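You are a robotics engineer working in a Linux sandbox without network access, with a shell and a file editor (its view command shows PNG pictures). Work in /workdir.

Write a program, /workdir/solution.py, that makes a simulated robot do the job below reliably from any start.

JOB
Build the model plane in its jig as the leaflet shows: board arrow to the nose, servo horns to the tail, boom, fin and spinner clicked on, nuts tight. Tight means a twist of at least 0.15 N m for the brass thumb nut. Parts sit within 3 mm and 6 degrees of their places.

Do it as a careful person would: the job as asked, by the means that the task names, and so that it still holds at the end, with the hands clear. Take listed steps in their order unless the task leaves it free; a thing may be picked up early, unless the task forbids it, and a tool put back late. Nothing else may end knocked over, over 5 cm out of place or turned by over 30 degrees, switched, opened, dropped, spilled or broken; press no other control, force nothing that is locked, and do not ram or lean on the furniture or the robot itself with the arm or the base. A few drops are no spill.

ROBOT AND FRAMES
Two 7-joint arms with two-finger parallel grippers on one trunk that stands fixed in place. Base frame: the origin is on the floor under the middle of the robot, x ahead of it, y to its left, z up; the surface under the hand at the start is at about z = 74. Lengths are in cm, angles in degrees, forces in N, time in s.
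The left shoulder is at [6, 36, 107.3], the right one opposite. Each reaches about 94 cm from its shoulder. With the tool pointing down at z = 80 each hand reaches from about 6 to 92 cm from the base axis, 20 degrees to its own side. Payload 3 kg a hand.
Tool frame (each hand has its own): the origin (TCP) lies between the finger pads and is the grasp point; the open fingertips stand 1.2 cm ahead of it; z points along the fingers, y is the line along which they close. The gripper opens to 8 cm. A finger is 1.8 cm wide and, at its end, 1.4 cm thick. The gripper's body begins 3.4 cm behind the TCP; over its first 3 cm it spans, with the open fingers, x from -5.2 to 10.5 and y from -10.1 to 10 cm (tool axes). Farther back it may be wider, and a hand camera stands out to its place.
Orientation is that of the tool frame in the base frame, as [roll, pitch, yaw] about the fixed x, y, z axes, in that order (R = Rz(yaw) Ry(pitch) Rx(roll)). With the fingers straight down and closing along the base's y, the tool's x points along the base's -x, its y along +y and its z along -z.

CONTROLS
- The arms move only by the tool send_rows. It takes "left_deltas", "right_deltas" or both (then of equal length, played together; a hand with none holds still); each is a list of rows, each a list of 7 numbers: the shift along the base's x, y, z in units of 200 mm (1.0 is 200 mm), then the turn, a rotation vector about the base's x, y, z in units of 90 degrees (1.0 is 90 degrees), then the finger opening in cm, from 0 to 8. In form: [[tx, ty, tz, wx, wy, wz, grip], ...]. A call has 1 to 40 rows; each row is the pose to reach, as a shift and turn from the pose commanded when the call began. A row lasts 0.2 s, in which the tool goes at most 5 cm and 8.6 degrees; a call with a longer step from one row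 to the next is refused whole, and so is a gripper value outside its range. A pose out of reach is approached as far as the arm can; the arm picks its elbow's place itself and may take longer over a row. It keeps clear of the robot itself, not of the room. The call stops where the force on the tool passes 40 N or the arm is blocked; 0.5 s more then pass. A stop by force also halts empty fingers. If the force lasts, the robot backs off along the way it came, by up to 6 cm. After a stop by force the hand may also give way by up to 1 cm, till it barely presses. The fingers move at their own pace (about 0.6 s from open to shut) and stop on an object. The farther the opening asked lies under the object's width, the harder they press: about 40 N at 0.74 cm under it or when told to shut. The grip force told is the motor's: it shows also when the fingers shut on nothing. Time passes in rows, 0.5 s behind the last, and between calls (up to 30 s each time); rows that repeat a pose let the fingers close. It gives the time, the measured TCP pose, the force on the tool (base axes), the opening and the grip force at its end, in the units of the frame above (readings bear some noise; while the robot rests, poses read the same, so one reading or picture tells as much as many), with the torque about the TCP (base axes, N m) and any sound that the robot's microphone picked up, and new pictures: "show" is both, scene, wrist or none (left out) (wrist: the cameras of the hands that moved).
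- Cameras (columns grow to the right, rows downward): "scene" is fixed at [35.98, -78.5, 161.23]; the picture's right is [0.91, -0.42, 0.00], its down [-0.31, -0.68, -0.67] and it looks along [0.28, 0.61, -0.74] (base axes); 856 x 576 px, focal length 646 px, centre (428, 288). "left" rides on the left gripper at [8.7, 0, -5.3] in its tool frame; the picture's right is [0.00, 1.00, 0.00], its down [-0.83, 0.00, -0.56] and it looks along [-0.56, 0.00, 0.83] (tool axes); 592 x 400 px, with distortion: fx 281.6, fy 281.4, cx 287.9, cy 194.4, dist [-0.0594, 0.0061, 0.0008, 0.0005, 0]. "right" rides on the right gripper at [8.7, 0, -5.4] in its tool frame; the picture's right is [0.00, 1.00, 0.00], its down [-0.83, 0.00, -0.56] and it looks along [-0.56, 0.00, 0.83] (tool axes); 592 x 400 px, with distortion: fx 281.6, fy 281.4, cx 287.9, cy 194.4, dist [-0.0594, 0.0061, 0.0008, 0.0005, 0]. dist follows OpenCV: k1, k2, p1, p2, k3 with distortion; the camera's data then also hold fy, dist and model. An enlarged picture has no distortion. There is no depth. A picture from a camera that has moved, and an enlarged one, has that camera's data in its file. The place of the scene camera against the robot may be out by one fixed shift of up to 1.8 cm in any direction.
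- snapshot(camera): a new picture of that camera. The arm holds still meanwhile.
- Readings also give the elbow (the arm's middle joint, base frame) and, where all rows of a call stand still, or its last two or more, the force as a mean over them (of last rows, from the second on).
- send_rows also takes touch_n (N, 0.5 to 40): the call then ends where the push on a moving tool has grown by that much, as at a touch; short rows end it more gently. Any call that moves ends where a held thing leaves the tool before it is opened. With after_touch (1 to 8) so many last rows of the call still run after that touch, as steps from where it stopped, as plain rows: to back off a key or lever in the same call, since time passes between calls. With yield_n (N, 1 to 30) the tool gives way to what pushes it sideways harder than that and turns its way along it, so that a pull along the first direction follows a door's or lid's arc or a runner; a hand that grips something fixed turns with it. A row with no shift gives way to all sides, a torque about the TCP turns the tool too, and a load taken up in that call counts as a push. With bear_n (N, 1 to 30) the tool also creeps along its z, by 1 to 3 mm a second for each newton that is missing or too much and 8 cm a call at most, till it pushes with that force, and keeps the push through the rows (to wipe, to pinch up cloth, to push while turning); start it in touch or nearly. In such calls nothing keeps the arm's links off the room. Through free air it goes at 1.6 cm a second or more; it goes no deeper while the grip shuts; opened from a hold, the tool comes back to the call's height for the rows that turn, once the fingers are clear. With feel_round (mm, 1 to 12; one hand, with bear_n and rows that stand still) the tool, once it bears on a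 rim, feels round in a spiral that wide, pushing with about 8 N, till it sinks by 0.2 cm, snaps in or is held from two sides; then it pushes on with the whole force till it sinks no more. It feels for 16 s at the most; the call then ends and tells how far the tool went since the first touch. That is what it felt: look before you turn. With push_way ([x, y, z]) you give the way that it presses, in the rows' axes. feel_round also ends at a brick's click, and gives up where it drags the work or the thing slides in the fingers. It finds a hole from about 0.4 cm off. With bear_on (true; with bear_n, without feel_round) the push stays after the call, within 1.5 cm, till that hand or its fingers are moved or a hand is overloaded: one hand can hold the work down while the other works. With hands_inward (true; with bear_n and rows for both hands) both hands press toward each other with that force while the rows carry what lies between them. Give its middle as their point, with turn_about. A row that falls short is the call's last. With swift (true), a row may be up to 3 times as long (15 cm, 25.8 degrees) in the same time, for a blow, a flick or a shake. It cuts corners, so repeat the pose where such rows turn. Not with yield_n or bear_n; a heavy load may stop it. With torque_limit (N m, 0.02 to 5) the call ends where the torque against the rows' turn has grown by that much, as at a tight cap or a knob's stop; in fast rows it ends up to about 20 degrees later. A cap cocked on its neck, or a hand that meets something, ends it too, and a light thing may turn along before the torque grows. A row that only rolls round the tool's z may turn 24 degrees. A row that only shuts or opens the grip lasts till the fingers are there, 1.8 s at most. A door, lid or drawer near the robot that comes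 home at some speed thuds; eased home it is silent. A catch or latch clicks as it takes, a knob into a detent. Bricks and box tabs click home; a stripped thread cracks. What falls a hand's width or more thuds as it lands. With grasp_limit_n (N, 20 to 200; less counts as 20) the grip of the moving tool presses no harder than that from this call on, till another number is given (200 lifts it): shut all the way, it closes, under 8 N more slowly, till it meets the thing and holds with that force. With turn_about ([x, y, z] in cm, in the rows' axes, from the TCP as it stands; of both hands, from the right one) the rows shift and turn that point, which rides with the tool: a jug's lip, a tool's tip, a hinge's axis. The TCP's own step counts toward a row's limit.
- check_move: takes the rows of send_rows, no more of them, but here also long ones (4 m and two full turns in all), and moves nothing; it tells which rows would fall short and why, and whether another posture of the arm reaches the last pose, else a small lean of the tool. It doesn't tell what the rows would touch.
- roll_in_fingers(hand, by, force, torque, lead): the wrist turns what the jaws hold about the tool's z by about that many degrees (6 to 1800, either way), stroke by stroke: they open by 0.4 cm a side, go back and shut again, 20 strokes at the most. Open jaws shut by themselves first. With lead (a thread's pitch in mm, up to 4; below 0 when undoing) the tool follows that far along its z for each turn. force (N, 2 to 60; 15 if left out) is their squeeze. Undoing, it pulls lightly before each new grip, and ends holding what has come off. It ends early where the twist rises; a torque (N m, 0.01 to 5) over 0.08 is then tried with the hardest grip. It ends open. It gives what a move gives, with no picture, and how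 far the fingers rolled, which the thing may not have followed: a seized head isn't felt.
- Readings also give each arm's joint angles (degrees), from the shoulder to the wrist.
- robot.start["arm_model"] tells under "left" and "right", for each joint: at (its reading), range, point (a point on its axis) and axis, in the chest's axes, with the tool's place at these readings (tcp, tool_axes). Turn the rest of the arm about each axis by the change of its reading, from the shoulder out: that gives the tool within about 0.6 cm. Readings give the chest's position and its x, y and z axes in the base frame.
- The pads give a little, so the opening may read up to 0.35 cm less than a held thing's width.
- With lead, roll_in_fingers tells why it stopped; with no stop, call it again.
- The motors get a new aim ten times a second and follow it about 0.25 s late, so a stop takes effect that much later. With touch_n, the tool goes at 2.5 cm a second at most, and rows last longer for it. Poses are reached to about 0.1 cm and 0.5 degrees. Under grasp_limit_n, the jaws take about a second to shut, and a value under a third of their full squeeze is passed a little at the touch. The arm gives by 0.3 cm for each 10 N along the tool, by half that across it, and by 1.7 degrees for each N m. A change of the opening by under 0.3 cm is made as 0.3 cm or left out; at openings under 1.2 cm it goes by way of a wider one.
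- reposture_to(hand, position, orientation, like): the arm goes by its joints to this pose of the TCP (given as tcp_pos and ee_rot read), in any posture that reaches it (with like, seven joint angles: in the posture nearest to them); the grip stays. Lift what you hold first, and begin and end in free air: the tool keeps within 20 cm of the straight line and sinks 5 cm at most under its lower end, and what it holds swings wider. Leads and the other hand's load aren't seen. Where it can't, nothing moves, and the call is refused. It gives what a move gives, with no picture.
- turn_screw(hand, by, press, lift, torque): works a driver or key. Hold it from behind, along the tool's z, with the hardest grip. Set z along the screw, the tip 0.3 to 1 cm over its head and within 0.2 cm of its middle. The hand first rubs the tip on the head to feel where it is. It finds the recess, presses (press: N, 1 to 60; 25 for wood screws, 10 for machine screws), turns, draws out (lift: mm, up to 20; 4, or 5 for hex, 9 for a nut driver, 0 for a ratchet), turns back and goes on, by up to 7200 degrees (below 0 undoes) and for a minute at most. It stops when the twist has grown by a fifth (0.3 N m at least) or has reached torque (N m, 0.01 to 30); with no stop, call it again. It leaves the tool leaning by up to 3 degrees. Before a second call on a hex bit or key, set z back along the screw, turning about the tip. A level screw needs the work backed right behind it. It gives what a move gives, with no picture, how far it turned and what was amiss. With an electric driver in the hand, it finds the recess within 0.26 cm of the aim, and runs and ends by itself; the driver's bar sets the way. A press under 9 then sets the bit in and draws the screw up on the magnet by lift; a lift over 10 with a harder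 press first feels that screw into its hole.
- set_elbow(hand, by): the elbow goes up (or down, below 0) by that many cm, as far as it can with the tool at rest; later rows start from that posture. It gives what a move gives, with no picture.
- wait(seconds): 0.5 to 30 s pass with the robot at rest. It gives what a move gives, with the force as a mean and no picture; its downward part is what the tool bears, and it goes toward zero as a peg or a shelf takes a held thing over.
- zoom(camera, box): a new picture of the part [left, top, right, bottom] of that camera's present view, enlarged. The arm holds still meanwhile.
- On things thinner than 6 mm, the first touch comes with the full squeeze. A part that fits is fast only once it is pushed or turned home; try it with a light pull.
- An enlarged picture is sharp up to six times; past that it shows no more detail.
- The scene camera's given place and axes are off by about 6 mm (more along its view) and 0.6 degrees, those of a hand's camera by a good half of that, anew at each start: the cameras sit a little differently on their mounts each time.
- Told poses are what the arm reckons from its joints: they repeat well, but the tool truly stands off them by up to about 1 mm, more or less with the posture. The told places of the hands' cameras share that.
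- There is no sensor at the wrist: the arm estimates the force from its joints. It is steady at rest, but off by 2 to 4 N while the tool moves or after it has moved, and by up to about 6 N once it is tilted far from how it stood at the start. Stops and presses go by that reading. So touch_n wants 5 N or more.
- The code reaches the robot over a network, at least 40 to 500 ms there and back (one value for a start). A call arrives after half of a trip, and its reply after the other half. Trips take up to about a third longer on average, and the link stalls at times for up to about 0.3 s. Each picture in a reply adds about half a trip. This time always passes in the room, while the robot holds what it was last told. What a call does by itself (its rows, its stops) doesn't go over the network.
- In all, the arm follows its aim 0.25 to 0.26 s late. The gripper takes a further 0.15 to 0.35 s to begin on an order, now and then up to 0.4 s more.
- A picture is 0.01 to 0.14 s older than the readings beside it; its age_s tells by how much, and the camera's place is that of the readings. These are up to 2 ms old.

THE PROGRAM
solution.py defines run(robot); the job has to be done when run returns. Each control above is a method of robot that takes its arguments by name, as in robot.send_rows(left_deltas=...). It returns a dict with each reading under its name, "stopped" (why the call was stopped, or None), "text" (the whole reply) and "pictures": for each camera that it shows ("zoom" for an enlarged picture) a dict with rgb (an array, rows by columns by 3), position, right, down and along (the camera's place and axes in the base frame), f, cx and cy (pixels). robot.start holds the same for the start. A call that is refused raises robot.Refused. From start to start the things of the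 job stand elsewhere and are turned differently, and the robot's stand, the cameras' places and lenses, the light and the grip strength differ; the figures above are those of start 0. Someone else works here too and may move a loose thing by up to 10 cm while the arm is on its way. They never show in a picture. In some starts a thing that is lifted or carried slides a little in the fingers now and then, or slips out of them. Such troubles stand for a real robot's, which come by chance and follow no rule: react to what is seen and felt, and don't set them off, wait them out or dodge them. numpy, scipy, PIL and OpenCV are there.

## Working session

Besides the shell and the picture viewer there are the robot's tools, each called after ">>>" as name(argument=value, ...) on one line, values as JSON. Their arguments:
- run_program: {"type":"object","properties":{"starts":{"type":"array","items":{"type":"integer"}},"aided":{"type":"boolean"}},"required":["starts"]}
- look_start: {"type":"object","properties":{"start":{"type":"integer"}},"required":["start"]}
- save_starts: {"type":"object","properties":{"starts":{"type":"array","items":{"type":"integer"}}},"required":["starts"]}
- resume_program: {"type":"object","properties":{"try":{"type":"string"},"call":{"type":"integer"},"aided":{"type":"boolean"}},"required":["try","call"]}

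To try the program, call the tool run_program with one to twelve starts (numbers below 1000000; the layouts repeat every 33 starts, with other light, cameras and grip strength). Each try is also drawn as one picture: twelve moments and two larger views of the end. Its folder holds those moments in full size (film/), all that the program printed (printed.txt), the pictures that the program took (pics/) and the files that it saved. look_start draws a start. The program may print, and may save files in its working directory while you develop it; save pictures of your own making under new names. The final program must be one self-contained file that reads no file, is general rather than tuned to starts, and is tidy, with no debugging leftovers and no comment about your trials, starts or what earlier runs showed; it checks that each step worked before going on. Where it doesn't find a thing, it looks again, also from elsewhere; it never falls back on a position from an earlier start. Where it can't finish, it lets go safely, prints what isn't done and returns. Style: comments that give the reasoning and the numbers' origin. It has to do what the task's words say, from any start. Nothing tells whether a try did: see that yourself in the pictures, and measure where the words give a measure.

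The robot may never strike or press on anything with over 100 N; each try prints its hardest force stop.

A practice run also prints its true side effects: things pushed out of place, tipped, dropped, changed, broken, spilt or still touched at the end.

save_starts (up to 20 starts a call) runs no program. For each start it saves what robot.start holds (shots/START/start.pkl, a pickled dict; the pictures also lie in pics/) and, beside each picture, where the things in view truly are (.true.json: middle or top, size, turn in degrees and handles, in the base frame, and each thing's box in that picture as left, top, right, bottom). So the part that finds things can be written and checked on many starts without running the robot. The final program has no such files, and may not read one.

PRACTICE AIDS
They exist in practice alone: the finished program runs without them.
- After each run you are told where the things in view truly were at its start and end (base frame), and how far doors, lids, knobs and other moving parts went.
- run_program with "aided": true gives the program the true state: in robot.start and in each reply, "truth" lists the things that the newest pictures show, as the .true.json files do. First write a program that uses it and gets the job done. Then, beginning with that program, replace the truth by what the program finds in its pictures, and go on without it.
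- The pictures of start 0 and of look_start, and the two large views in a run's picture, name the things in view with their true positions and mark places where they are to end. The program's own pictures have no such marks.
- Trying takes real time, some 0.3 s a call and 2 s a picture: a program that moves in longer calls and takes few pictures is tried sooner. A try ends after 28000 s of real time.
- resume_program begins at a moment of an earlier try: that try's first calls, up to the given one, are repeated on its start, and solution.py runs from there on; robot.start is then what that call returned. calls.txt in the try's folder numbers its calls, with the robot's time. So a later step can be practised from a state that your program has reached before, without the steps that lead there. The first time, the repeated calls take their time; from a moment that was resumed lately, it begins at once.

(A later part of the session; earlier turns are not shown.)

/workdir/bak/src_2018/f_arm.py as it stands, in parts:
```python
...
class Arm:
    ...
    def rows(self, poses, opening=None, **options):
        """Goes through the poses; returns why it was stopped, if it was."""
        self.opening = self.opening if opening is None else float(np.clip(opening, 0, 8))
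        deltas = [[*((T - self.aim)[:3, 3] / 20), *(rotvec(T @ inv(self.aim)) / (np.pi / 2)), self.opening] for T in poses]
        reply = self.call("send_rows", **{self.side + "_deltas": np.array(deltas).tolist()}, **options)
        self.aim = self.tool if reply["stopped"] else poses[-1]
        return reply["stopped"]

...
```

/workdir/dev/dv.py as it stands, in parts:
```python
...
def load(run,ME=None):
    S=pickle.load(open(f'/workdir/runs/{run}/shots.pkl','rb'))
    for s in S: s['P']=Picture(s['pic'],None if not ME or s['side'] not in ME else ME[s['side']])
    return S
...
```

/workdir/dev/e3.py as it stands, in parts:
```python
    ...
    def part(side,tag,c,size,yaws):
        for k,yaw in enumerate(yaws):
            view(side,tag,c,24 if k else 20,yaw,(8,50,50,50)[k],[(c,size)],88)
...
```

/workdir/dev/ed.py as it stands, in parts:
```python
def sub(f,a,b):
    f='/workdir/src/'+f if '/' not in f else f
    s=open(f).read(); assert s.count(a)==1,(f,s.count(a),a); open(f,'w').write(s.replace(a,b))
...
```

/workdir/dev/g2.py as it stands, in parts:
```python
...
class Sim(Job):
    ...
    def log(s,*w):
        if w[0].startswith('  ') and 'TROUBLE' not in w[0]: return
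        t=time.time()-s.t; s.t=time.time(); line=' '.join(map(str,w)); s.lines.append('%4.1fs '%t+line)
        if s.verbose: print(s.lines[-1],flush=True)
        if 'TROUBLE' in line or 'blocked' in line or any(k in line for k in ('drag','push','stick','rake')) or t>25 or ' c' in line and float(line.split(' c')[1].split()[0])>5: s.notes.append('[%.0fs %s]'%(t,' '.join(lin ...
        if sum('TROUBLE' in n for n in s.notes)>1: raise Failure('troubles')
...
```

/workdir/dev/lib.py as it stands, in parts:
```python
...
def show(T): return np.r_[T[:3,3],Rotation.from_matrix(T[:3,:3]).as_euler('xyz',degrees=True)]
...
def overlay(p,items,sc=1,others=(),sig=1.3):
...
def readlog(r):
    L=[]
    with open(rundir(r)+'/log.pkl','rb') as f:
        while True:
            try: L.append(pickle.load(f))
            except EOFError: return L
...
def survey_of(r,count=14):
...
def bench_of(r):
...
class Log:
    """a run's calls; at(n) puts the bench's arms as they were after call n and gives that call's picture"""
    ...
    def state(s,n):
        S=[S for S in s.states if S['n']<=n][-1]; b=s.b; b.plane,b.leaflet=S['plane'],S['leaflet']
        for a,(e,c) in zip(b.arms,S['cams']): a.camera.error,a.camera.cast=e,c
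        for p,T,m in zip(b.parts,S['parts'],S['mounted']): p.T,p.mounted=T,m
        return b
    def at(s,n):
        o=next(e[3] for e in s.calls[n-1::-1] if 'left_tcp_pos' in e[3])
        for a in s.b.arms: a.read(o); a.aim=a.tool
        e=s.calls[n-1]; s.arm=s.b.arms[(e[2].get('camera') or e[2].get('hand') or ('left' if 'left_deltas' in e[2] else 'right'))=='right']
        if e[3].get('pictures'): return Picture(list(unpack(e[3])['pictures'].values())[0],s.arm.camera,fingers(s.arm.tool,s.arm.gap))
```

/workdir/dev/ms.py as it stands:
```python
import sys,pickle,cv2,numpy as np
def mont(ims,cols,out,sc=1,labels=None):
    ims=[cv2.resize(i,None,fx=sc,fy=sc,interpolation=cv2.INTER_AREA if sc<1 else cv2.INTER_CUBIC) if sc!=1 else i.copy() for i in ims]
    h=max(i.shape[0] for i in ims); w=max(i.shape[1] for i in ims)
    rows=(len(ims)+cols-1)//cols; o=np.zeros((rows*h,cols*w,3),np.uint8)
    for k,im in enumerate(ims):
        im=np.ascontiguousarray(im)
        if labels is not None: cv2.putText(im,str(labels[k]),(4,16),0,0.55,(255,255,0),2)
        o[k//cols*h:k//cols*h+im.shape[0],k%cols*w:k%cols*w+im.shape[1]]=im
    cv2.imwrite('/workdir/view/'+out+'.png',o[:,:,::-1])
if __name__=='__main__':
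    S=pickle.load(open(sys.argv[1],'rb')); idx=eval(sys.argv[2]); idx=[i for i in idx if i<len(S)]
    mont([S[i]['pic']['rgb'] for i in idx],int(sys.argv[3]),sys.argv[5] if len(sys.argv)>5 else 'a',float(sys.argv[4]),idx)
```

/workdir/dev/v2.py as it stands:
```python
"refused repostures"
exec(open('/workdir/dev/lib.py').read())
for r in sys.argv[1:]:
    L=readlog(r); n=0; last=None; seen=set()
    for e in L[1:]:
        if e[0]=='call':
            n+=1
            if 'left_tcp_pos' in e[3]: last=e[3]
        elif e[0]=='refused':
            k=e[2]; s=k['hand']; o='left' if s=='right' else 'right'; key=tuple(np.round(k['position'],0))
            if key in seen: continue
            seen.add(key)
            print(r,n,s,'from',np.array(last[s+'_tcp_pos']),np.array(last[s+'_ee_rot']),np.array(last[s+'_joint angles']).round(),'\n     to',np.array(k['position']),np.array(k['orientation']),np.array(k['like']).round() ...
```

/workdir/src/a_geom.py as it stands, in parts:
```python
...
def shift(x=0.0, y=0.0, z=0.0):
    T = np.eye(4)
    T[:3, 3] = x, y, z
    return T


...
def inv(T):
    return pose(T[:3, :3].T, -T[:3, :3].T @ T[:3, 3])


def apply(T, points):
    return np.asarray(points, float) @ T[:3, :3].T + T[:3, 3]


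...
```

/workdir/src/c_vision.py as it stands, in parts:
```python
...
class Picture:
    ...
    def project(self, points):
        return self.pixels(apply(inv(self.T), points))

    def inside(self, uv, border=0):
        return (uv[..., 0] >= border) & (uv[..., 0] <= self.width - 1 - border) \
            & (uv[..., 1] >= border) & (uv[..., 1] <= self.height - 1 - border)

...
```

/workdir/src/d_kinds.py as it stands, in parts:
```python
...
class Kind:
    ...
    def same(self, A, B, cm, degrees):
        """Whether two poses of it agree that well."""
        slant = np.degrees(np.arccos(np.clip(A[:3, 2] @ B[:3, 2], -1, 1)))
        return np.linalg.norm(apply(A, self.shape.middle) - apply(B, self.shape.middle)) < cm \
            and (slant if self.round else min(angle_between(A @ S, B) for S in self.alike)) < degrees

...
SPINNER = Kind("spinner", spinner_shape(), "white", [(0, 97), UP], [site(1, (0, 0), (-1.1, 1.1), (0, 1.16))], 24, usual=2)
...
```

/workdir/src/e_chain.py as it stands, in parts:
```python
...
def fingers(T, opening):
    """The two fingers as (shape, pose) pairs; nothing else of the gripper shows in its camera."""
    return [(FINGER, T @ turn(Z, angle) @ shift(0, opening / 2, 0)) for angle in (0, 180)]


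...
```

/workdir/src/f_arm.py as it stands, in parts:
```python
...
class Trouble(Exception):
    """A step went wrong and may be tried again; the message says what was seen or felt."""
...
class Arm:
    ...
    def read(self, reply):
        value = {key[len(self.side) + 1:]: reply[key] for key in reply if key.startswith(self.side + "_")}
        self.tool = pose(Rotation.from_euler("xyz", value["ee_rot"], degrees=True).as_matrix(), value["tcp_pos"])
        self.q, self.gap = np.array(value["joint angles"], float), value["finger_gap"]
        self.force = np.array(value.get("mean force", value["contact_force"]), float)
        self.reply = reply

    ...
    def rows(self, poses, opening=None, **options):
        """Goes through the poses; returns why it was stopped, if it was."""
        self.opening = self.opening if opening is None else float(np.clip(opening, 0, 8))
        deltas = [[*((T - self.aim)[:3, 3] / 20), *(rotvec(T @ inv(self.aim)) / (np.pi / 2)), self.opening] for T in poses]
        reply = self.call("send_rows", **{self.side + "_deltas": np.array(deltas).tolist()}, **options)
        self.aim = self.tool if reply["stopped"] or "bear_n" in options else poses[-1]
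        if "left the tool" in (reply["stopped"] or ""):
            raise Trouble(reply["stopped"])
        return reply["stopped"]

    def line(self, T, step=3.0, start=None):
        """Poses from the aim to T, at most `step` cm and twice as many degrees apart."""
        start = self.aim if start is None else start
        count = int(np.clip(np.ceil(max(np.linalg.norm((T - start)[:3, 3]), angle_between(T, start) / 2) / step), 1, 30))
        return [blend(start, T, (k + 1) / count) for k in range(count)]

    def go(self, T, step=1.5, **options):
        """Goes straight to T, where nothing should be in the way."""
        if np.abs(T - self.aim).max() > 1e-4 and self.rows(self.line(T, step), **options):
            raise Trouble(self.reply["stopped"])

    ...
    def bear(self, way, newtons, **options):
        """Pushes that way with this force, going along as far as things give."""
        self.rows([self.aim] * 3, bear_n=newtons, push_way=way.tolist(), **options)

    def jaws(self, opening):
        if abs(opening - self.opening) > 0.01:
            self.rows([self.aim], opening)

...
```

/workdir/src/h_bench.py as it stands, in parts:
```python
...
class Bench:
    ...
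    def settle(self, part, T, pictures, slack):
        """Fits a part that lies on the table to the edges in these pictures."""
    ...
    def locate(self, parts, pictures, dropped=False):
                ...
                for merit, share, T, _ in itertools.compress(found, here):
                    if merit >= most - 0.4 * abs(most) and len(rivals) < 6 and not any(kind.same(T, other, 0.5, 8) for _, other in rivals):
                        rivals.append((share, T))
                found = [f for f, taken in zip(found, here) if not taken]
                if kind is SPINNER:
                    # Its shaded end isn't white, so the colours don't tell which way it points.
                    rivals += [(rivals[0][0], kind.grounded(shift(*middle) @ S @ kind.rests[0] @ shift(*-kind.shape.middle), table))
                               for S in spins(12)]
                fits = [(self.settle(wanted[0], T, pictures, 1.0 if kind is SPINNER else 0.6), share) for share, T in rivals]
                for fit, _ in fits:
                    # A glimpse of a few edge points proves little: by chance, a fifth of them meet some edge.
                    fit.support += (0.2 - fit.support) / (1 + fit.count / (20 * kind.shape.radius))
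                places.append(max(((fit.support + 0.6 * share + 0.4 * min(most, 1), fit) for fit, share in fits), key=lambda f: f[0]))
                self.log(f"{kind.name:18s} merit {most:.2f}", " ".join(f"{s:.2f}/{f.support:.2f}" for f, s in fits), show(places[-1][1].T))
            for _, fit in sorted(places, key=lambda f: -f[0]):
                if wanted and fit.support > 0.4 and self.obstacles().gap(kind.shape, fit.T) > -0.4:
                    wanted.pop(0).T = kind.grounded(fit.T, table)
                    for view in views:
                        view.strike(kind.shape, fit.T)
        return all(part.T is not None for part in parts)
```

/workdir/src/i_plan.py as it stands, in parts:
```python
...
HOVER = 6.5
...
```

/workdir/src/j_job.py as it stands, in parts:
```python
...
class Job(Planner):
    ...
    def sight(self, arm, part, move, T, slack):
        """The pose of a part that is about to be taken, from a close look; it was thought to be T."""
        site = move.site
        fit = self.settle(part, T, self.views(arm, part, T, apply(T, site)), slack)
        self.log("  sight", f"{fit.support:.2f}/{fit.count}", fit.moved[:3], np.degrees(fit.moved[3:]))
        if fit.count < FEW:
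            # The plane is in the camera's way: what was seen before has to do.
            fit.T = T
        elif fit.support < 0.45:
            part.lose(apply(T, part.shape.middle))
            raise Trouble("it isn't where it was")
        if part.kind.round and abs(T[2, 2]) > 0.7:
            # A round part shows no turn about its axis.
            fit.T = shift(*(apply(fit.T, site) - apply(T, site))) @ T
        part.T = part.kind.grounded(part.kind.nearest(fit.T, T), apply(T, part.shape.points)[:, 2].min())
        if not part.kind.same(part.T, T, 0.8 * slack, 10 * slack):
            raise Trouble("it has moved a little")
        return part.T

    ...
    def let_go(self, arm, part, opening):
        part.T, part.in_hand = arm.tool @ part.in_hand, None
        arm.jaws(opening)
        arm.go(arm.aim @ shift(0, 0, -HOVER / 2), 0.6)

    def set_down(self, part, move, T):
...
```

```bash
cd /workdir; cat > /tmp/t2.py <<'E'
exec(open('/workdir/dev/lib.py').read())
for r,s,ns in (('034_start66','left',range(408,415)),('034_start74','right',range(351,358))):
  L=Log(r)
  for n in ns:
    e=L.calls[n-1]; o=e[3]; k={a:(np.array(v)[-1,[0,1,2,6]]*[20,20,20,1] if 'deltas' in a else v) for a,v in e[2].items()}
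    print(n,e[1],k,o.get(s+'_tcp_pos'),o.get(s+'_ee_rot'),o.get(s+'_finger_gap'),o.get(s+'_contact_force'),o.get('stopped'))
E
python /tmp/t2.py; awk '$1>398 && $1<418' runs/034_start66/log.txt | cut -c1-200;  awk '$1>338 && $1<360' runs/034_start74/log.txt | cut -c1-200
```

```text
408 zoom {'camera': 'left', 'box': [169, 221, 434, 400]} None None None None None
409 snapshot {'camera': 'left'} None None None None None
410 send_rows {'left_deltas': array([ 0.25,  0.01, -0.59,  0.  ])} [63.4, 20.28, 86.87] [-179.6, 53.0, 1.3] 4.32 [-0.8, -4.1, 1.6] None
411 send_rows {'left_deltas': array([-0.01,  0.01, -1.05,  0.  ]), 'touch_n': 6.0} [63.38, 20.29, 85.74] [-179.6, 53.1, 1.3] 4.32 [-1.7, -5.2, 2.0] None
412 send_rows {'left_deltas': array([0. , 0. , 0. , 5.1])} [63.39, 20.28, 85.76] [-179.6, 53.1, 1.3] 5.12 [-1.7, -5.2, 2.1] None
413 send_rows {'left_deltas': array([2.59, 0.05, 1.96, 5.1 ])} [65.34, 20.37, 87.36] [-179.6, 53.0, 1.3] 5.12 [-1.8, -4.5, 0.3] None
414 zoom {'camera': 'left', 'box': [202, 151, 394, 281]} None None None None None
351 send_rows {'right_deltas': array([0., 0., 0., 0.]), 'grasp_limit_n': 20} [69.39, -6.71, 76.99] [158.7, -18.8, 173.8] 2.97 [-3.7, -0.9, 3.5] None
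352 send_rows {'right_deltas': array([0.  , 0.  , 0.25, 0.  ])} [69.41, -6.7, 77.21] [158.7, -18.8, 173.8] 2.9 [-4.6, 0.1, 1.7] None
353 send_rows {'right_deltas': array([ 6., -0., -0.,  0.]), 'touch_n': 8} [75.32, -6.69, 77.23] [158.7, -18.9, 173.8] 2.86 [-3.1, 0.5, 1.8] None
354 send_rows {'right_deltas': array([ 0.  ,  0.  , -0.25,  0.  ]), 'touch_n': 6.0} [75.36, -6.69, 77.23] [158.8, -18.9, 173.8] 2.86 [-4.4, 0.1, 5.2] None
355 send_rows {'right_deltas': array([0.  , 0.  , 0.  , 3.97])} [75.34, -6.75, 77.3] [158.8, -18.8, 173.7] 4.0 [-1.8, 0.2, -2.0] None
356 send_rows {'right_deltas': array([ 0.84, -1.28,  2.86,  3.97])} [76.22, -7.98, 79.68] [158.8, -18.8, 173.7] 4.0 [-2.7, 0.2, -0.8] None
357 send_rows {'right_deltas': array([0.  , 0.  , 3.3 , 3.97])} [76.15, -7.95, 82.86] [158.9, -18.9, 173.7] 4.0 [-3.7, -0.3, -0.8] None
401   sight 0.49/719 [ 0.02 -0.01  0.06] [ 0.08 -0.04 -0.02]
402   shut gap 4.26 of 4.40 17.8
409   hold 0.76 0.76/706 [-0.11  0.16  0.04] [0.5  2.13 0.65] [-0.12  0.16  0.05] [0.57 2.14 0.71]
409   base 0.86/368 [ 0.1  -0.18  0.11] [-0.59  0.26  0.26] [0.29 0.02 0.04]
411   in left -0.03 of 0.65 [-1.7 -5.2  2. ]  False
415   base 0.82/327 [ 0.11 -0.16  0.1 ] [-0.46  0.29 -1.29] [0.31 0.06 0.07]
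415   seat 0.77/561 [-0.02 -0.02  0.12] [-0.11 -0.15  0.92]
415 fin mount l c1.4 w1.8+0.7/0.7 +21>+21 h[1.57 0.   1.74]
342 bridge             merit 0.68 0.95/0.66 [30.6   1.18 74.05 -0.04 -0.02 40.61]
342 motor drag r c7.9 w3.4+0.6/0.6 +28>+28 h[-0.26  0.35  2.72] by [6. 0.]
347   sight 0.71/355 [ 0.07 -0.02 -0.02] [ 0.12  0.05 -0.99]
350   sight 0.00/0 [0. 0. 0.] [0. 0. 0.]
351   shut gap 2.97 of 3.37 18.0
353   drawn [ 0.02 -0.01 -0.18]
```

```bash
cd /workdir; python dev/v2.py 034_start66 034_start67 034_start68 034_start72 034_start74 034_start104 034_start70 033_start33 033_start36 033_start73 2>&1 | cut -c1-220; grep -h REFUSED runs/034*/printed.txt | sort | uniq -c; cat /tmp/k5.out
```

```text
034_start67 366 right from [ 45.15 -34.02  86.02] [179.9   6.3   7.3] [  -4.    1.    7.  154.   -1.   32. -183.] 
     to [ 26.92 -26.75  86.02] [-180.     6.4  110. ] [ 145.   -6. -107.  157.  153.  -26.  -46.] other [33.01, 34.98, 111.96]
034_start67 367 right from [ 48.51 -27.34  90.01] [-166.7   22.4 -117.1] [  66.   -2.  -45.  155.   76.    3. -115.] 
     to [ 41.01 -27.99  87.91] [173.43  19.99 171.89] [105.  -4. -76. 156. 114. -11. -81.] other [33.02, 34.99, 111.95]
034_start68 540 right from [ 51.49 -17.72  94.03] [ 180.   20. -129.] [ -2.  -2.  25. 148.  33.  19. -57.] 
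     to [ 62.06 -19.25  94.06] [-180.    -70.     90.05] [ -4.  24.   4. 118.  76.  73.  40.] other [32.98, 35.0, 112.02]
034_start68 584 right from [ 37.9  -21.93  77.87] [-179.9  -40.1  159.9] [ 14.  22.   1. 140.  26.  55.  13.] 
     to [ 62.09 -24.92  93.43] [179.39  50.4  -90.55] [  -2.   19.    0.  120.   60.   62. -131.] other [32.99, 34.99, 112.0]
034_start72 390 left from [32.31 14.85 77.64] [-179.9    0.  -100.5] [ 73.  15. -22. 161.  50.   7.  82.] 
     to [32.27 14.88 90.06] [ 179.99    0.1  -100.69] [ 26. -18.  15. 167.   9.  30. 112.] other [30.01, -49.99, 112.02]
034_start72 443 right from [ 56.08 -38.47  86.08] [-179.8   36.2  163. ] [  16.   17.  -22.  132. -145.    4. -202.] 
     to [ 57.83 -34.88  86.06] [180. -46. 180.] [ 1. 40. -0. 92.  1. 94.  1.] other [33.02, 34.99, 112.0]
034_start72 443 right from [ 56.08 -38.47  86.08] [-179.8   36.2  163. ] [  16.   17.  -22.  132. -145.    4. -202.] 
     to [ 69.56 -48.22  90.9 ] [133.79 -32.46 -10.67] [   9.   28.  -11.  112.  -72.   49. -101.] other [33.02, 34.99, 112.0]
034_start72 654 right from [ 41.96 -18.7   77.88] [179.9 -40.  139.9] [ 11.  24.   4. 137.  40.  52.  21.] 
     to [ 62.08 -19.8   93.56] [179.86  49.55 -90.21] [   2.   19.    3.  120.   63.   57. -129.] other [32.99, 34.98, 111.99]
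034_start74 536 right from [ 75.13 -22.7   89.99] [179.8 -30.   -0.1] [  -2.   32.   11.  109.  -46.   12. -131.] 
     to [61.94 29.21 89.24] [-179.76  -30.25   89.72] [ 56.  66. -20.  50.  50.  51. 114.] other [32.97, 35.0, 111.96]
034_start74 733 right from [ 41.46 -18.69  77.87] [179.8 -39.9 167.1] [ 19.  27.  -1. 131.  23.  60.  13.] 
     to [ 61.88 -19.95  93.6 ] [-179.91   49.38  -89.99] [   2.   18.    3.  121.   63.   57. -129.] other [32.99, 35.0, 112.02]
033_start36 73 right from [ 30.01 -50.01 112.  ] [-179.9    0.1 -179.8] [-31. -53.   0. 156.   0.  77. -31.] 
     to [45.26 21.22 82.52] [-179.99    0.03 -130.76] [56. 43. -0. 92. -0. 45.  6.] other [33.04, 35.01, 111.97]
033_start36 788 right from [ 49.04 -15.78  94.04] [179.7 -27.1  14.4] [  18.   -4.    1.  154.  -45.    3. -131.] 
     to [ 49.04 -15.81  79.97] [180.   -27.    14.31] [  38.   25.   -8.  153.   11.  -24. -173.] other [33.02, 35.01, 112.01]
033_start73 573 right from [47.11 -9.32 94.01] [-179.9  -30.2   68.4] [ 38.  -2.  -3. 148.  63.  18.  88.] 
     to [ 61.91 -14.01  94.05] [180.    60.   -89.96] [   8.   21.    1.  119.   75.   62. -134.] other [32.99, 34.99, 112.03]
033_start73 617 right from [ 41.83 -18.55  77.83] [-180.   -40.1  119.5] [ 11.  22.   4. 143.  58.  45.  22.] 
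     to [ 61.9  -19.72  93.54] [179.96  49.7  -90.16] [   3.   18.    2.  121.   63.   57. -129.] other [32.99, 35.03, 112.05]
     15 REFUSED reposture_to it found no way there; nothing moved
017_start0 13s []
031_start37 13s []
031_start38 12s []
018_start3 14s []
031_start39 13s []
030_start34 13s []
031_start40 14s []
031_start35 14s []
031_start77 12s []
031_start41 14s []
031_start42 11s ['fin 1.0']
032_start46 15s []
031_start43 12s []
032_start47 13s []
031_start45 14s []
032_start48 14s []
032_start49 14s []
032_start53 13s []
032_start50 11s []
```

```bash
cd /workdir; cat dev/k2.py; python dev/k2.py $(ls runs | grep -E '^03[34]') 2>&1 | cut -c1-200 | tail -30; cat /tmp/k5.out | tail -5
```

```text
exec(open('/workdir/dev/lib.py').read())
for d in sorted(glob.glob('/workdir/runs/*')):
    if not os.path.exists(d+'/log.pkl'): continue
    try: L=[e for e in readlog(d) if e[0]=='call']
    except Exception as x: print(d,x); continue
    for i,e in enumerate(L):
        s=(e[3].get('stopped') or '') if isinstance(e[3],dict) else ''
        if 'left the tool' in s or 'thud' in str(e[3].get('heard')):
            print(os.path.basename(d),i+1,e[1],s[:90],e[3].get('heard'))
            for f in L[max(i-4,0):i+1]:
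                o=f[3]
                if 'left_tcp_pos' in o: print('    ',f[1],o.get('t'),o['left_tcp_pos'],o['left_finger_gap'],o['right_tcp_pos'],o['right_finger_gap'])
     reposture_to 468.7 [33.0, 34.97, 112.03] 3.11 [83.21, -14.21, 90.05] 2.7
     reposture_to 473.2 [32.98, 34.98, 112.03] 3.11 [39.53, 11.04, 90.06] 0.0
034_start66 214 send_rows stopped in row 4 (right hand): the held thing left the tool; the commanded pose is now the None
     send_rows 351.4 [33.01, 35.0, 112.02] 1.92 [73.47, -19.04, 78.64] 3.46
     send_rows 353.8 [33.02, 34.99, 112.02] 1.92 [73.12, -18.73, 75.6] 3.46
     send_rows 355.7 [33.02, 34.99, 112.02] 1.92 [73.13, -18.73, 75.63] 2.11
     send_rows 357.3 [33.02, 35.0, 112.02] 1.92 [73.08, -18.76, 80.93] 0.0
034_start67 297 reposture_to stopped (right hand): the held thing left the tool; the commanded pose is now the measured None
     send_rows 514.1 [32.99, 35.01, 112.01] 2.11 [33.27, 25.09, 75.74] 2.75
     send_rows 515.5 [32.99, 35.02, 112.0] 2.11 [33.26, 25.05, 77.85] 2.75
     reposture_to 517.2 [32.98, 35.01, 112.0] 2.11 [33.29, 25.04, 86.0] 0.0
034_start67 531 reposture_to stopped (right hand): the held thing left the tool; the commanded pose is now the measured None
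     send_rows 899.6 [32.99, 34.99, 112.06] 3.3 [25.45, 7.72, 75.49] 3.58
     send_rows 901.6 [32.99, 34.99, 112.06] 3.3 [25.45, 7.71, 75.49] 2.3
     send_rows 902.9 [33.0, 35.0, 112.05] 3.3 [25.44, 7.68, 77.54] 2.3
     reposture_to 904.7 [33.0, 34.98, 112.06] 3.3 [25.52, 7.7, 86.02] 0.0
034_start74 102 reposture_to stopped (left hand): the held thing left the tool; the commanded pose is now the measured  None
     send_rows 180.9 [76.86, 32.46, 76.32] 4.18 [29.98, -49.94, 112.03] 4.73
     send_rows 183.3 [76.89, 32.46, 76.34] 2.95 [29.98, -49.94, 112.03] 4.73
     send_rows 184.7 [76.82, 32.5, 78.31] 2.95 [29.99, -49.94, 112.03] 4.73
     reposture_to 186.2 [77.07, 32.49, 89.32] 0.0 [29.96, -49.93, 112.04] 4.73
034_start74 145 reposture_to stopped (left hand): the held thing left the tool; the commanded pose is now the measured  None
     send_rows 256.6 [28.84, -0.37, 76.31] 4.18 [29.98, -49.94, 112.03] 4.73
     send_rows 259.4 [28.84, -0.36, 76.32] 2.95 [29.98, -49.94, 112.03] 4.73
     send_rows 260.8 [28.85, -0.34, 78.42] 2.95 [29.98, -49.95, 112.03] 4.73
     reposture_to 262.4 [28.88, -0.43, 85.06] 0.0 [29.94, -49.87, 112.02] 4.73
034_start74 335 send_rows stopped in row 3 (left hand): the held thing left the tool; the commanded pose is now the  None
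     reposture_to 601.8 [33.36, -1.8, 90.05] 2.51 [30.0, -49.95, 112.0] 5.21
     reposture_to 603.3 [33.44, -1.92, 78.62] 2.51 [30.0, -49.98, 111.99] 5.21
     send_rows 605.5 [33.44, -1.88, 76.94] 0.0 [30.01, -49.96, 111.99] 5.21
032_start53 13s []
032_start50 11s []
032_start54 13s []
032_start51 14s []
032_start55 12s []
```

```bash
cd /workdir; cat > dev/k2.py <<'E'
"slip-outs: seconds after the jaws shut, and where the tool was in the plane's frame"
exec(open('/workdir/dev/lib.py').read())
for d in sorted(glob.glob('/workdir/runs/'+(sys.argv[1] if len(sys.argv)>1 else '0')+'*')):
    if not os.path.exists(d+'/states.pkl'): continue
    L=[e for e in readlog(d) if e[0]=='call']; P=pickle.load(open(d+'/states.pkl','rb'))[0]['plane']; t0=None; lines=open(d+'/log.txt').read().split('\n'); grips=0
    for i,e in enumerate(L):
        if 'grasp_limit_n' in e[2]: t0=e[3]['t']; grips+=1; o0=e[3]
        s=e[3].get('stopped') or ''
        if 'left the tool' in s:
            side='left' if 'left hand' in s else 'right'; what=[l for l in lines if l and int(l.split()[0])<=i and not l.split(' ',1)[1].startswith(' ') and ' c' in l][-1]
            print(os.path.basename(d),i+1,'grip',grips,'%.1fs'%(e[3]['t']-t0),apply(inv(P),o0[side+'_tcp_pos']).round(),'>',apply(inv(P),e[3][side+'_tcp_pos']).round(),what[:40],e[3].get('heard'))
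E
python dev/k2.py; grep -n "fin" runs/031_start42/locate.txt
```

```text
8:fin                merit 0.45 0.64/0.45 [ 58.41 -39.21  74.85  96.33   0.   -10.36]Traceback (most recent call last):
  File "/workdir/dev/k2.py", line 11, in <module>
    print(os.path.basename(d),i+1,'grip',grips,'%.1fs'%(e[3]['t']-t0),apply(inv(P),o0[side+'_tcp_pos']).round(),'>',apply(inv(P),e[3][side+'_tcp_pos']).round(),what[:40],e[3].get('heard'))
                                                        ~~~~~~~~~^~~
TypeError: unsupported operand type(s) for -: 'float' and 'NoneType'
```

```bash
cd /workdir; sed -i "s/t0=None; lines/t0=0; lines/" dev/k2.py; python dev/k2.py 02; python dev/k2.py 03; cat runs/031_start42/locate.txt | head -12; python - <<'E'
import json,glob
for f in glob.glob('/workdir/shots/9/pics/*.true.json'):
    d=json.load(open(f)); d=d['things'] if isinstance(d,dict) else d
    for t in d:
        if 'fin' in t['name']: print(t)
E
```

```text
033_start36 208 grip 8 3.7s [-39.  12.   1.] > [-28.  12.  12.] 196 spacer mount l c0.2 w1.2+1.2/0.7 +0> thud
033_start36 265 grip 11 3.1s [ -7. -18.   3.] > [ -6. -20.   5.] 254 motor move l c0.2 w2.8+1.2/0.7 -0>-0 None
034_start104 298 grip 13 7.1s [11. 16.  3.] > [-14. -28.  16.] 287 motor move r c2.6 w2.8+0.6/0.7 -10>- thud
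034_start66 214 grip 9 1.6s [10. 11.  2.] > [10. 11.  7.] 204 board move r c2.5 w2.2+1.2/0.7 -10>- None
034_start67 297 grip 13 3.1s [-23. -29.   2.] > [-23. -29.  12.] 284 boom move r c4.1 w2.9+1.2/0.7 -30>+6 None
034_start67 531 grip 24 3.1s [ -6. -37.   1.] > [ -6. -37.  12.] 521 thumb nut mount r c0.0 w2.4+1.2/0.7  None
034_start74 102 grip 4 2.9s [-31.  15.   2.] > [-31.  15.  15.] 91 battery mount l c0.8 w3.0+1.2/0.7 -0> None
034_start74 145 grip 6 3.0s [  2. -33.   2.] > [  2. -33.  11.] 135 battery mount l c0.8 w3.0+1.2/0.7 +0 None
034_start74 335 grip 15 11.4s [-5. 17.  1.] > [  3. -28.   3.] 316 bridge move l c4.4 w2.6+0.6/0.7 -10> None
cal 14 [ 67.06  -8.44  73.98  -0.    -0.   -90.06] [array([-0.11, -0.09,  0.41,  0.31, -0.1 ,  0.12]), array([-0.27,  0.54, -0.45,  0.08,  0.05, -0.27])] rest [0.07 0.13 0.06]
leaflet 0.5026644915342331 0.8814799068889496 [-3.48 22.23  0.52  0.14 -0.06  0.18]
red-tipped wing    merit 1.84 0.83/0.70 [ 80.51 -18.8   73.84   0.07   0.02 144.77]
green-tipped wing  merit 1.57 0.86/0.55 [ 49.6  -25.13  73.82   0.08   0.01  98.25]
green-tipped wing  merit -0.01 0.48/0.21 [ 69.44 -14.58  73.95  -0.03   0.04 -11.79]
tailplane          merit 0.72 0.79/0.71 [ 35.74  17.51  73.77  -0.03   0.11 -70.23]
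tailplane          merit -0.02 0.48/0.33 0.47/0.33 [  26.22   17.43   73.83   -0.14    0.03 -108.92]
fin                merit 0.45 0.64/0.45 [ 58.41 -39.21  74.85  96.33   0.   -10.36]
boom               merit 0.75 0.71/0.24 0.71/0.27 0.71/0.26 0.70/0.24 0.70/0.27 0.67/0.32 [73.41 21.12 75.24 90.   -0.06 93.81]
boom               merit 0.72 0.93/0.65 0.89/0.47 0.89/0.50 0.88/0.49 0.86/0.49 0.83/0.45 [ 92.74  21.16  74.84  90.06   0.13 -96.5 ]
bridge             merit 2.09 0.89/0.67 [74.86 16.34 73.89  0.07  0.03  4.3 ]
battery            merit 0.56 0.87/0.69 [ 63.09  29.66  73.87   0.05   0.02 153.06]
{'name': 'cardboard fin', 'centre': [56.7, -43.8, 74.6], 'size': [5.2, 1.8, 8.0], 'yaw': -11.0, 'tilt': 96, 'foot_top_z': [73.3, 75.9], 'box': [493, 433, 521, 487]}
{'name': 'cardboard fin', 'centre': [56.7, -43.8, 74.6], 'size': [5.2, 1.8, 8.0], 'yaw': -11.0, 'tilt': 96, 'foot_top_z': [73.3, 75.9], 'box': [154, 149, 207, 193]}
{'name': 'cardboard fin', 'centre': [56.7, -43.8, 74.6], 'size': [5.2, 1.8, 8.0], 'yaw': -11.0, 'tilt': 96, 'foot_top_z': [73.3, 75.9]}Traceback (most recent call last):
  File "/workdir/dev/k2.py", line 11, in <module>
    print(os.path.basename(d),i+1,'grip',grips,'%.1fs'%(e[3]['t']-t0),apply(inv(P),o0[side+'_tcp_pos']).round(),'>',apply(inv(P),e[3][side+'_tcp_pos']).round(),what[:40],e[3].get('heard'))
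                                                                                   ^^
NameError: name 'o0' is not defined. Did you mean: 'os'?
```

```bash
cd /workdir; cat > /tmp/t1.py <<'E'
exec(open('/workdir/dev/lib.py').read())
b0,first,P=survey_of('031_start42'); b=bench_of('031_start42')
for p in P:
    a=b.arms[p.camera is b0.arms[1].camera]; p.camera=a.camera
fin=b.parts[3]; ims=[]
for p in P:
    uv=p.project(apply(fin.T,fin.shape.middle))
    if p.inside(uv,-20):
        im=overlay(p,[(fin.shape,fin.T)],3); u,v=(uv*3).astype(int); im=cv2.copyMakeBorder(im,250,250,250,250,0)[v:v+500,u:u+500]; ims.append(im)
mont(ims,3,'a',1)
E
python /tmp/t1.py
```

```text
(no output)
```

View /workdir/view/a.png

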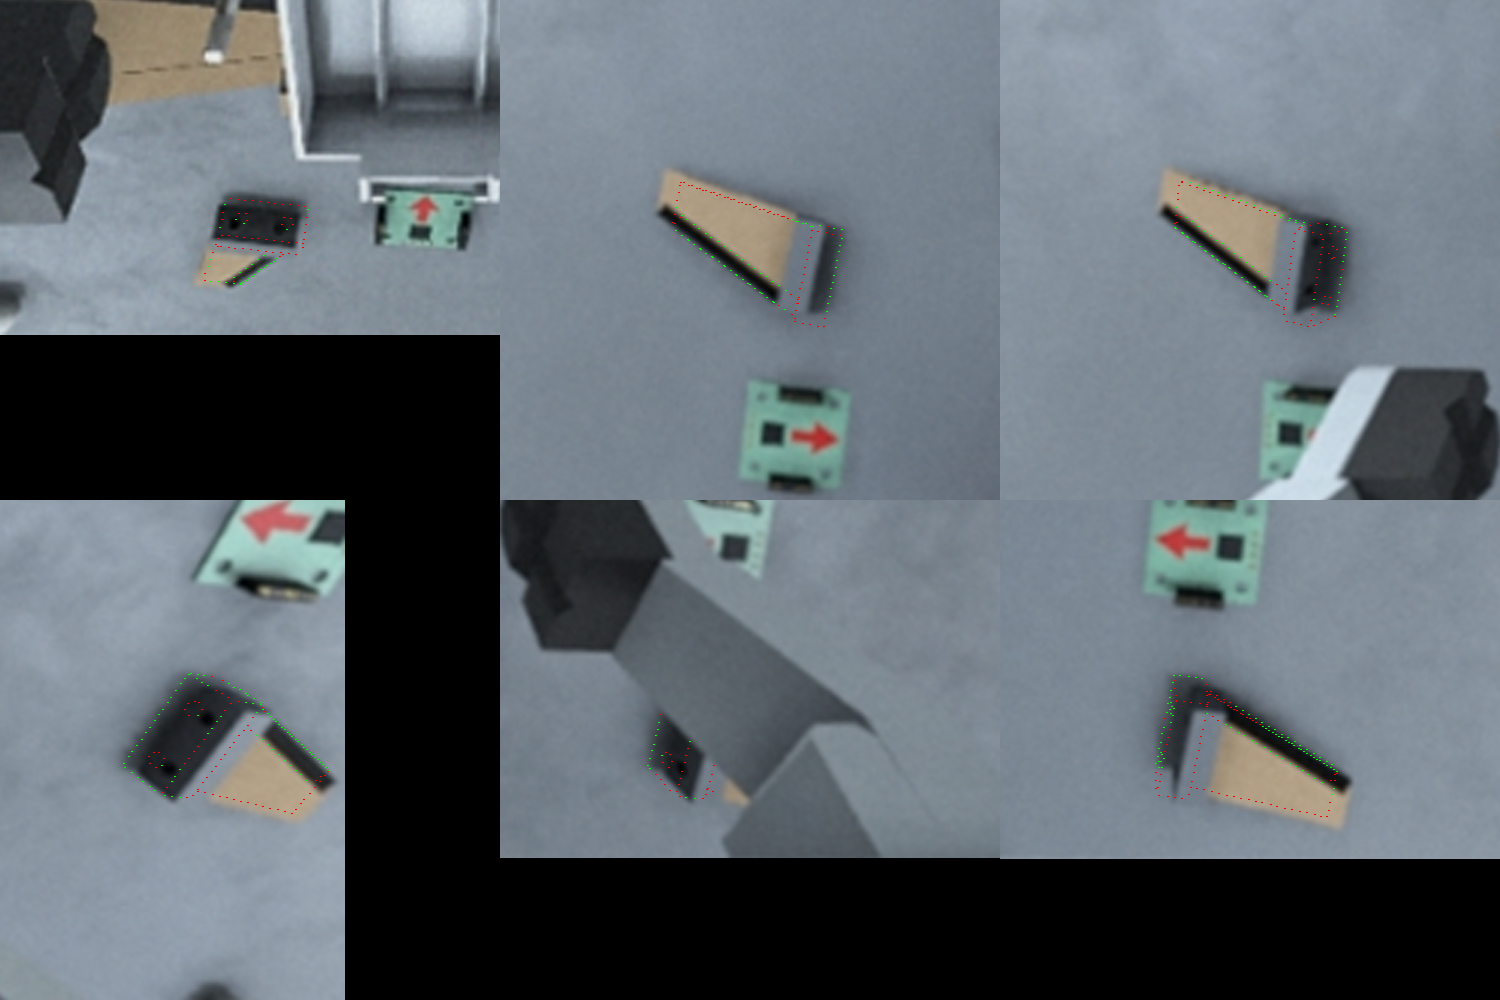

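```bash
cd /workdir; mkdir -p bak/c9 && cp src/*.py bak/c9/; cat > /tmp/e1.py <<'E'
exec(open('/workdir/dev/ed.py').read())
sub('f_arm','''self.aim = self.tool if reply["stopped"] or "bear_n" in options else poses[-1]''','''self.aim = self.tool if reply["stopped"] else poses[-1]''')
sub('f_arm','''        self.rows([self.aim] * 3, bear_n=newtons, push_way=way.tolist(), **options)
''','''        if not self.rows([self.aim] * 3, bear_n=newtons, push_way=way.tolist(), **options):
            # Arm and trunk give by some 0.45 mm a newton, so the pose commanded is left that much deeper.
            self.aim = shift(*0.045 * newtons * way) @ self.tool

    def back_off(self, cm):
        """Draws the hand back along its fingers.  Whatever it pressed on, it then rests at the pose commanded."""
        stopped = self.rows(self.line(self.tool @ shift(0, 0, -cm), 0.6, self.tool))
        self.aim = self.tool
        if stopped:
            raise Trouble(stopped)
''')
sub('j_job','''        arm.jaws(opening)
        arm.go(arm.aim @ shift(0, 0, -HOVER / 2), 0.6)
''','''        arm.jaws(opening)
        arm.back_off(HOVER / 2)
''')
sub('j_job','''            arm.go(arm.aim @ shift(0, 0, -HOVER / 2), 0.6)
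''','''            arm.back_off(HOVER / 2)
''')
sub('h_bench','''                fits = [(self.settle(wanted[0], T, pictures, 1.0 if kind is SPINNER else 0.6), share) for share, T in rivals]
''','''                fits = [(self.settle(wanted[0], T, pictures, 1.0 if kind is SPINNER else 0.6), share) for share, T in rivals]
                if not places and max(fit.support for fit, _ in fits) < 0.55:
                    # Grey faces look much like the table, which can put the colours' guess over a cm off.
                    fits += [(self.settle(wanted[0], T, pictures, 1.5), share - 0.1) for share, T in rivals[:3]]
''')
sub('j_job','''        if not part.kind.same(part.T, T, 0.8 * slack, 10 * slack):''','''        # The slant of a small round part is hard to see, and matters little.
        if not part.kind.same(part.T, T, 0.8 * slack, (25 if part.kind.round else 10) * slack):''')
E
cat dev/ed.py; python /tmp/e1.py; grep -n "spinner" runs/034_start104/log.txt | cut -c1-220; grep -n -A8 "spinner push" runs/034_start104/log.txt | cut -c1-200
```

```text
def sub(f,a,b):
    f='/workdir/src/'+f if '/' not in f else f
    s=open(f).read(); assert s.count(a)==1,(f,s.count(a),a); open(f,'w').write(s.replace(a,b))
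def between(f,a,z,b):
    "replace from the start of a up to (not including) z"
    f='/workdir/src/'+f if '/' not in f else f
    s=open(f).read(); assert s.count(a)==1,(f,s.count(a),a); i=s.index(a); j=s.index(z,i+len(a)) if z else len(s); open(f,'w').write(s[:i]+b+s[j:])
31:30 spinner            merit 0.21 0.61/0.47 0.55/0.73 0.55/0.47 0.61/0.34 0.61/0.42 0.61/0.51 0.61/0.52 0.61/0.44 0.61/0.48 0.61/0.46 0.61/0.37 0.61/0.47 0.61/0.73 0.61/0.72 0.61/0.43 [  73.54   -9.31   75.25 -180.    
144:322 spinner blocked by red-tipped wing
152:342 spinner push r c2.4 [ 0 -1  0] [-2.2 19.6  5.8  4.   0.6  0.4 14.3]
155:450 spinner            merit -0.03 0.45/0.25 0.45/0.25 0.45/0.26 0.45/0.28 0.45/0.27 0.45/0.28 0.45/0.27 0.45/0.19 0.45/0.19 0.45/0.20 0.45/0.24 0.45/0.24 0.45/0.26 [  23.23  -39.77   75.09 -180.     88.2   -95.99]
152:342 spinner push r c2.4 [ 0 -1  0] [-2.2 19.6  5.8  4.   0.6  0.4 14.3]
153-347   sight 0.83/159 [ 0.07 -0.03 -0.  ] [0.2  0.52 0.18]
154-350   pushed [-0.05  0.05 -0.  ]
155-450 spinner            merit -0.03 0.45/0.25 0.45/0.25 0.45/0.26 0.45/0.28 0.45/0.27 0.45/0.28 0.45/0.27 0.45/0.19 0.45/0.19 0.45/0.20 0.45/0.24 0.45/0.24 0.45/0.26 [  23.23  -39.77   75.09 -180. Traceback (most recent call last):
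  File "/tmp/e1.py", line 2, in <module>
    sub('f_arm','''self.aim = self.tool if reply["stopped"] or "bear_n" in options else poses[-1]''','''self.aim = self.tool if reply["stopped"] else poses[-1]''')
    ~~~^^^^^^^^^^^^^^^^^^^^^^^^^^^^^^^^^^^^^^^^^^^^^^^^^^^^^^^^^^^^^^^^^^^^^^^^^^^^^^^^^^^^^^^^^^^^^^^^^^^^^^^^^^^^^^^^^^^^^^^^^^^^^^^^^^^^^^^^^^^^^^^^^^^^^^^^^^^^
  File "<string>", line 3, in sub
FileNotFoundError: [Errno 2] No such file or directory: '/workdir/src/f_arm'
```

```bash
cd /workdir; sed -i "s#f='/workdir/src/'+f if '/' not in f else f#f='/workdir/src/'+f.replace('.py','')+'.py' if '/' not in f else f#" dev/ed.py; python /tmp/e1.py; cat dev/v3.py; python dev/v3.py 034 033 2>&1 | tail -12 | cut -c1-220
cat > /tmp/t1.py <<'E'
exec(open('/workdir/dev/lib.py').read())
L=Log('034_start104'); b=L.state(342); sp=b.parts[-1]
print(show(inv(b.plane)@sp.T), show(b.plane))
for n in (346,347,348,349,350,351,352):
    p=L.at(n); print(n,L.calls[n-1][1],show(inv(b.plane)@b.arms[1].tool),b.arms[1].force)
for p in b.parts:
    if not p.mounted: print(p.kind.name,show(inv(b.plane)@p.T))
E
python /tmp/t1.py
```

```text
"outcomes of pushes and drags"
exec(open('/workdir/dev/lib.py').read())
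import re
for d in sorted(sum([glob.glob(f'/workdir/runs/{a}*') for a in sys.argv[1:]],[])):
    if not os.path.exists(d+'/states.pkl'): continue
    S=pickle.load(open(d+'/states.pkl','rb')); P=inv(S[0]['plane'])
    for line in open(d+'/log.txt'):
        m=re.match(r'(\d+) (.*) (push|drag|rake) (.*)',line)
        if not m or 'pushes' in line: continue
        n=int(m[1]); after=[s for s in S if s['n']>n]; before=[s for s in S if s['n']<=n][-1]
        if not after: continue
        k=[i for i,K in enumerate(KIT) if K.name==m[2] and after[0]['parts'][i] is None]
        if not k: print(d[-8:],line[:60].strip(),'?'); continue
        k=k[0]; mid=lambda T:None if T is None else apply(P@T,KIT[k].shape.middle)[:2].round(1)
        L=[l for l in open(d+'/log.txt') if ' merit ' in l and m[2] in l and int(l.split()[0])>n]
        T=None
        if L:
            v=np.array(L[0].split('[')[1].split(']')[0].split(),float); T=pose(Rotation.from_euler('xyz',v[3:],degrees=True).as_matrix(),v[:3])
        print(d[-8:],m[2],m[3],m[4][:60] if m[3]!='drag' else '',' from',mid(before['parts'][k]),'aim',apply(P,after[0]['seen'][k])[:2].round(1),'got',mid(T))
start104 propeller push l c1.3 [ 0 -1  0] [168.8  10.3   8.7  -0.5   0.2  -0.2   9.   from [-8.7 12.6] aim [-17.6  14.4] got [-16.7  13.9]
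start104 spinner push r c2.4 [ 0 -1  0] [-2.2 19.6  5.8  4.   0.6  0.4 14.3]  from [7.3 6.7] aim [21.6  6.2] got [ 34.9 -43.6]
_start67 bridge drag   from [-10.1   8.3] aim [-21.3  14.8] got [-21.7  13.8]
_start70 spacer drag   from [-1.4 16.4] aim [-14.3  16.4] got [-14.1  16.5]
_start70 spinner drag   from [16.4  7.4] aim [20.8 -9. ] got [20.6 -8.9]
_start72 bridge drag   from [-8.1 12.7] aim [-11.1  13.4] got [-11.7  13.8]
_start72 thumb nut push r c0.7 [0 1 0] [-157.6   10.2   -2.7   -3.4    0.5    0.      from [ 3.5 11.7] aim [ 5.9 12.6] got [ 5.4 12.6]
_start72 thumb nut push r c1.3 [0 1 0] [-163.2   12.7   -4.9   -2.3    0.2   -0.2     from [ 5.4 12.6] aim [14.6 15.4] got [14.3 15.3]
_start72 propeller push l c2.2 [ 0 -1  0] [-126.7   38.2   -0.4    4.     0.2   -0.3  from [-39.2  30.8] aim [-47.6  19.3] got [-47.1  20. ]
_start72 spinner push l c1.7 [ 0 -1  0] [-117.    10.7    7.     4.     0.2   -0.   from [  5.6 -12.9] aim [ -1.5 -26.5] got [ -1.1 -25.2]
_start74 motor drag   from [7.6 7.3] aim [ 7.5 13.4] got [ 7.8 13.3]
_start74 boom drag   from [-12.4   8.7] aim [-17.6  11.7] got [-18.9  14.6]
[   5.88    6.51    1.24 -180.     82.65 -171.68] [ 67.04  -3.42  74.06   0.    -0.   -90.04]
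346 send_rows [ 10.     9.56   8.67 173.9  -19.3  -90.26] [ 1.51 -0.8  -0.87]
347 zoom [ 10.     9.56   8.67 173.9  -19.3  -90.26] [ 1.51 -0.8  -0.87]
348 send_rows [  9.64   8.4    5.45 173.9  -19.2  -90.26] [2.8 1.8 0.3]
349 send_rows [  9.33   7.4    2.57 173.9  -19.3  -90.26] [ 2.6  2.5 -1.3]
350 send_rows [ 23.66   6.95   2.57 173.9  -19.3  -90.26] [ 3.   2.3 -2.1]
351 send_rows [ 23.26   6.9    2.59 174.   -19.3  -90.26] [ 2.8  0.4 -0.4]
352 send_rows [ 23.65   8.02   5.65 174.   -19.2  -90.26] [ 1.1  0.9 -2.7]
red-tipped wing [32.9   8.61 -0.    0.    0.   10.38]
green-tipped wing [ 19.43 -13.81   0.02   0.08   0.15 -25.18]
tailplane [-27.13  -7.72   0.01  -0.05   0.08  98.05]
fin [ 39.55  -7.09   1.05  96.43   0.03 116.77]
boom [-25.52  16.84   1.01  90.08   0.2   47.22]
bridge [-42.45  14.12   0.    -0.     0.07 -38.95]
propeller [-16.65  13.95   0.     0.    -0.03 101.11]
motor [-15.43 -28.09   0.     0.03   0.02 137.31]
thumb nut [ -0.08 -30.58   0.    -0.     0.    49.92]
thumb nut [ -6.67 -16.47   0.    -0.01   0.02  46.36]
spinner [   5.88    6.51    1.24 -180.     82.65 -171.68]
```

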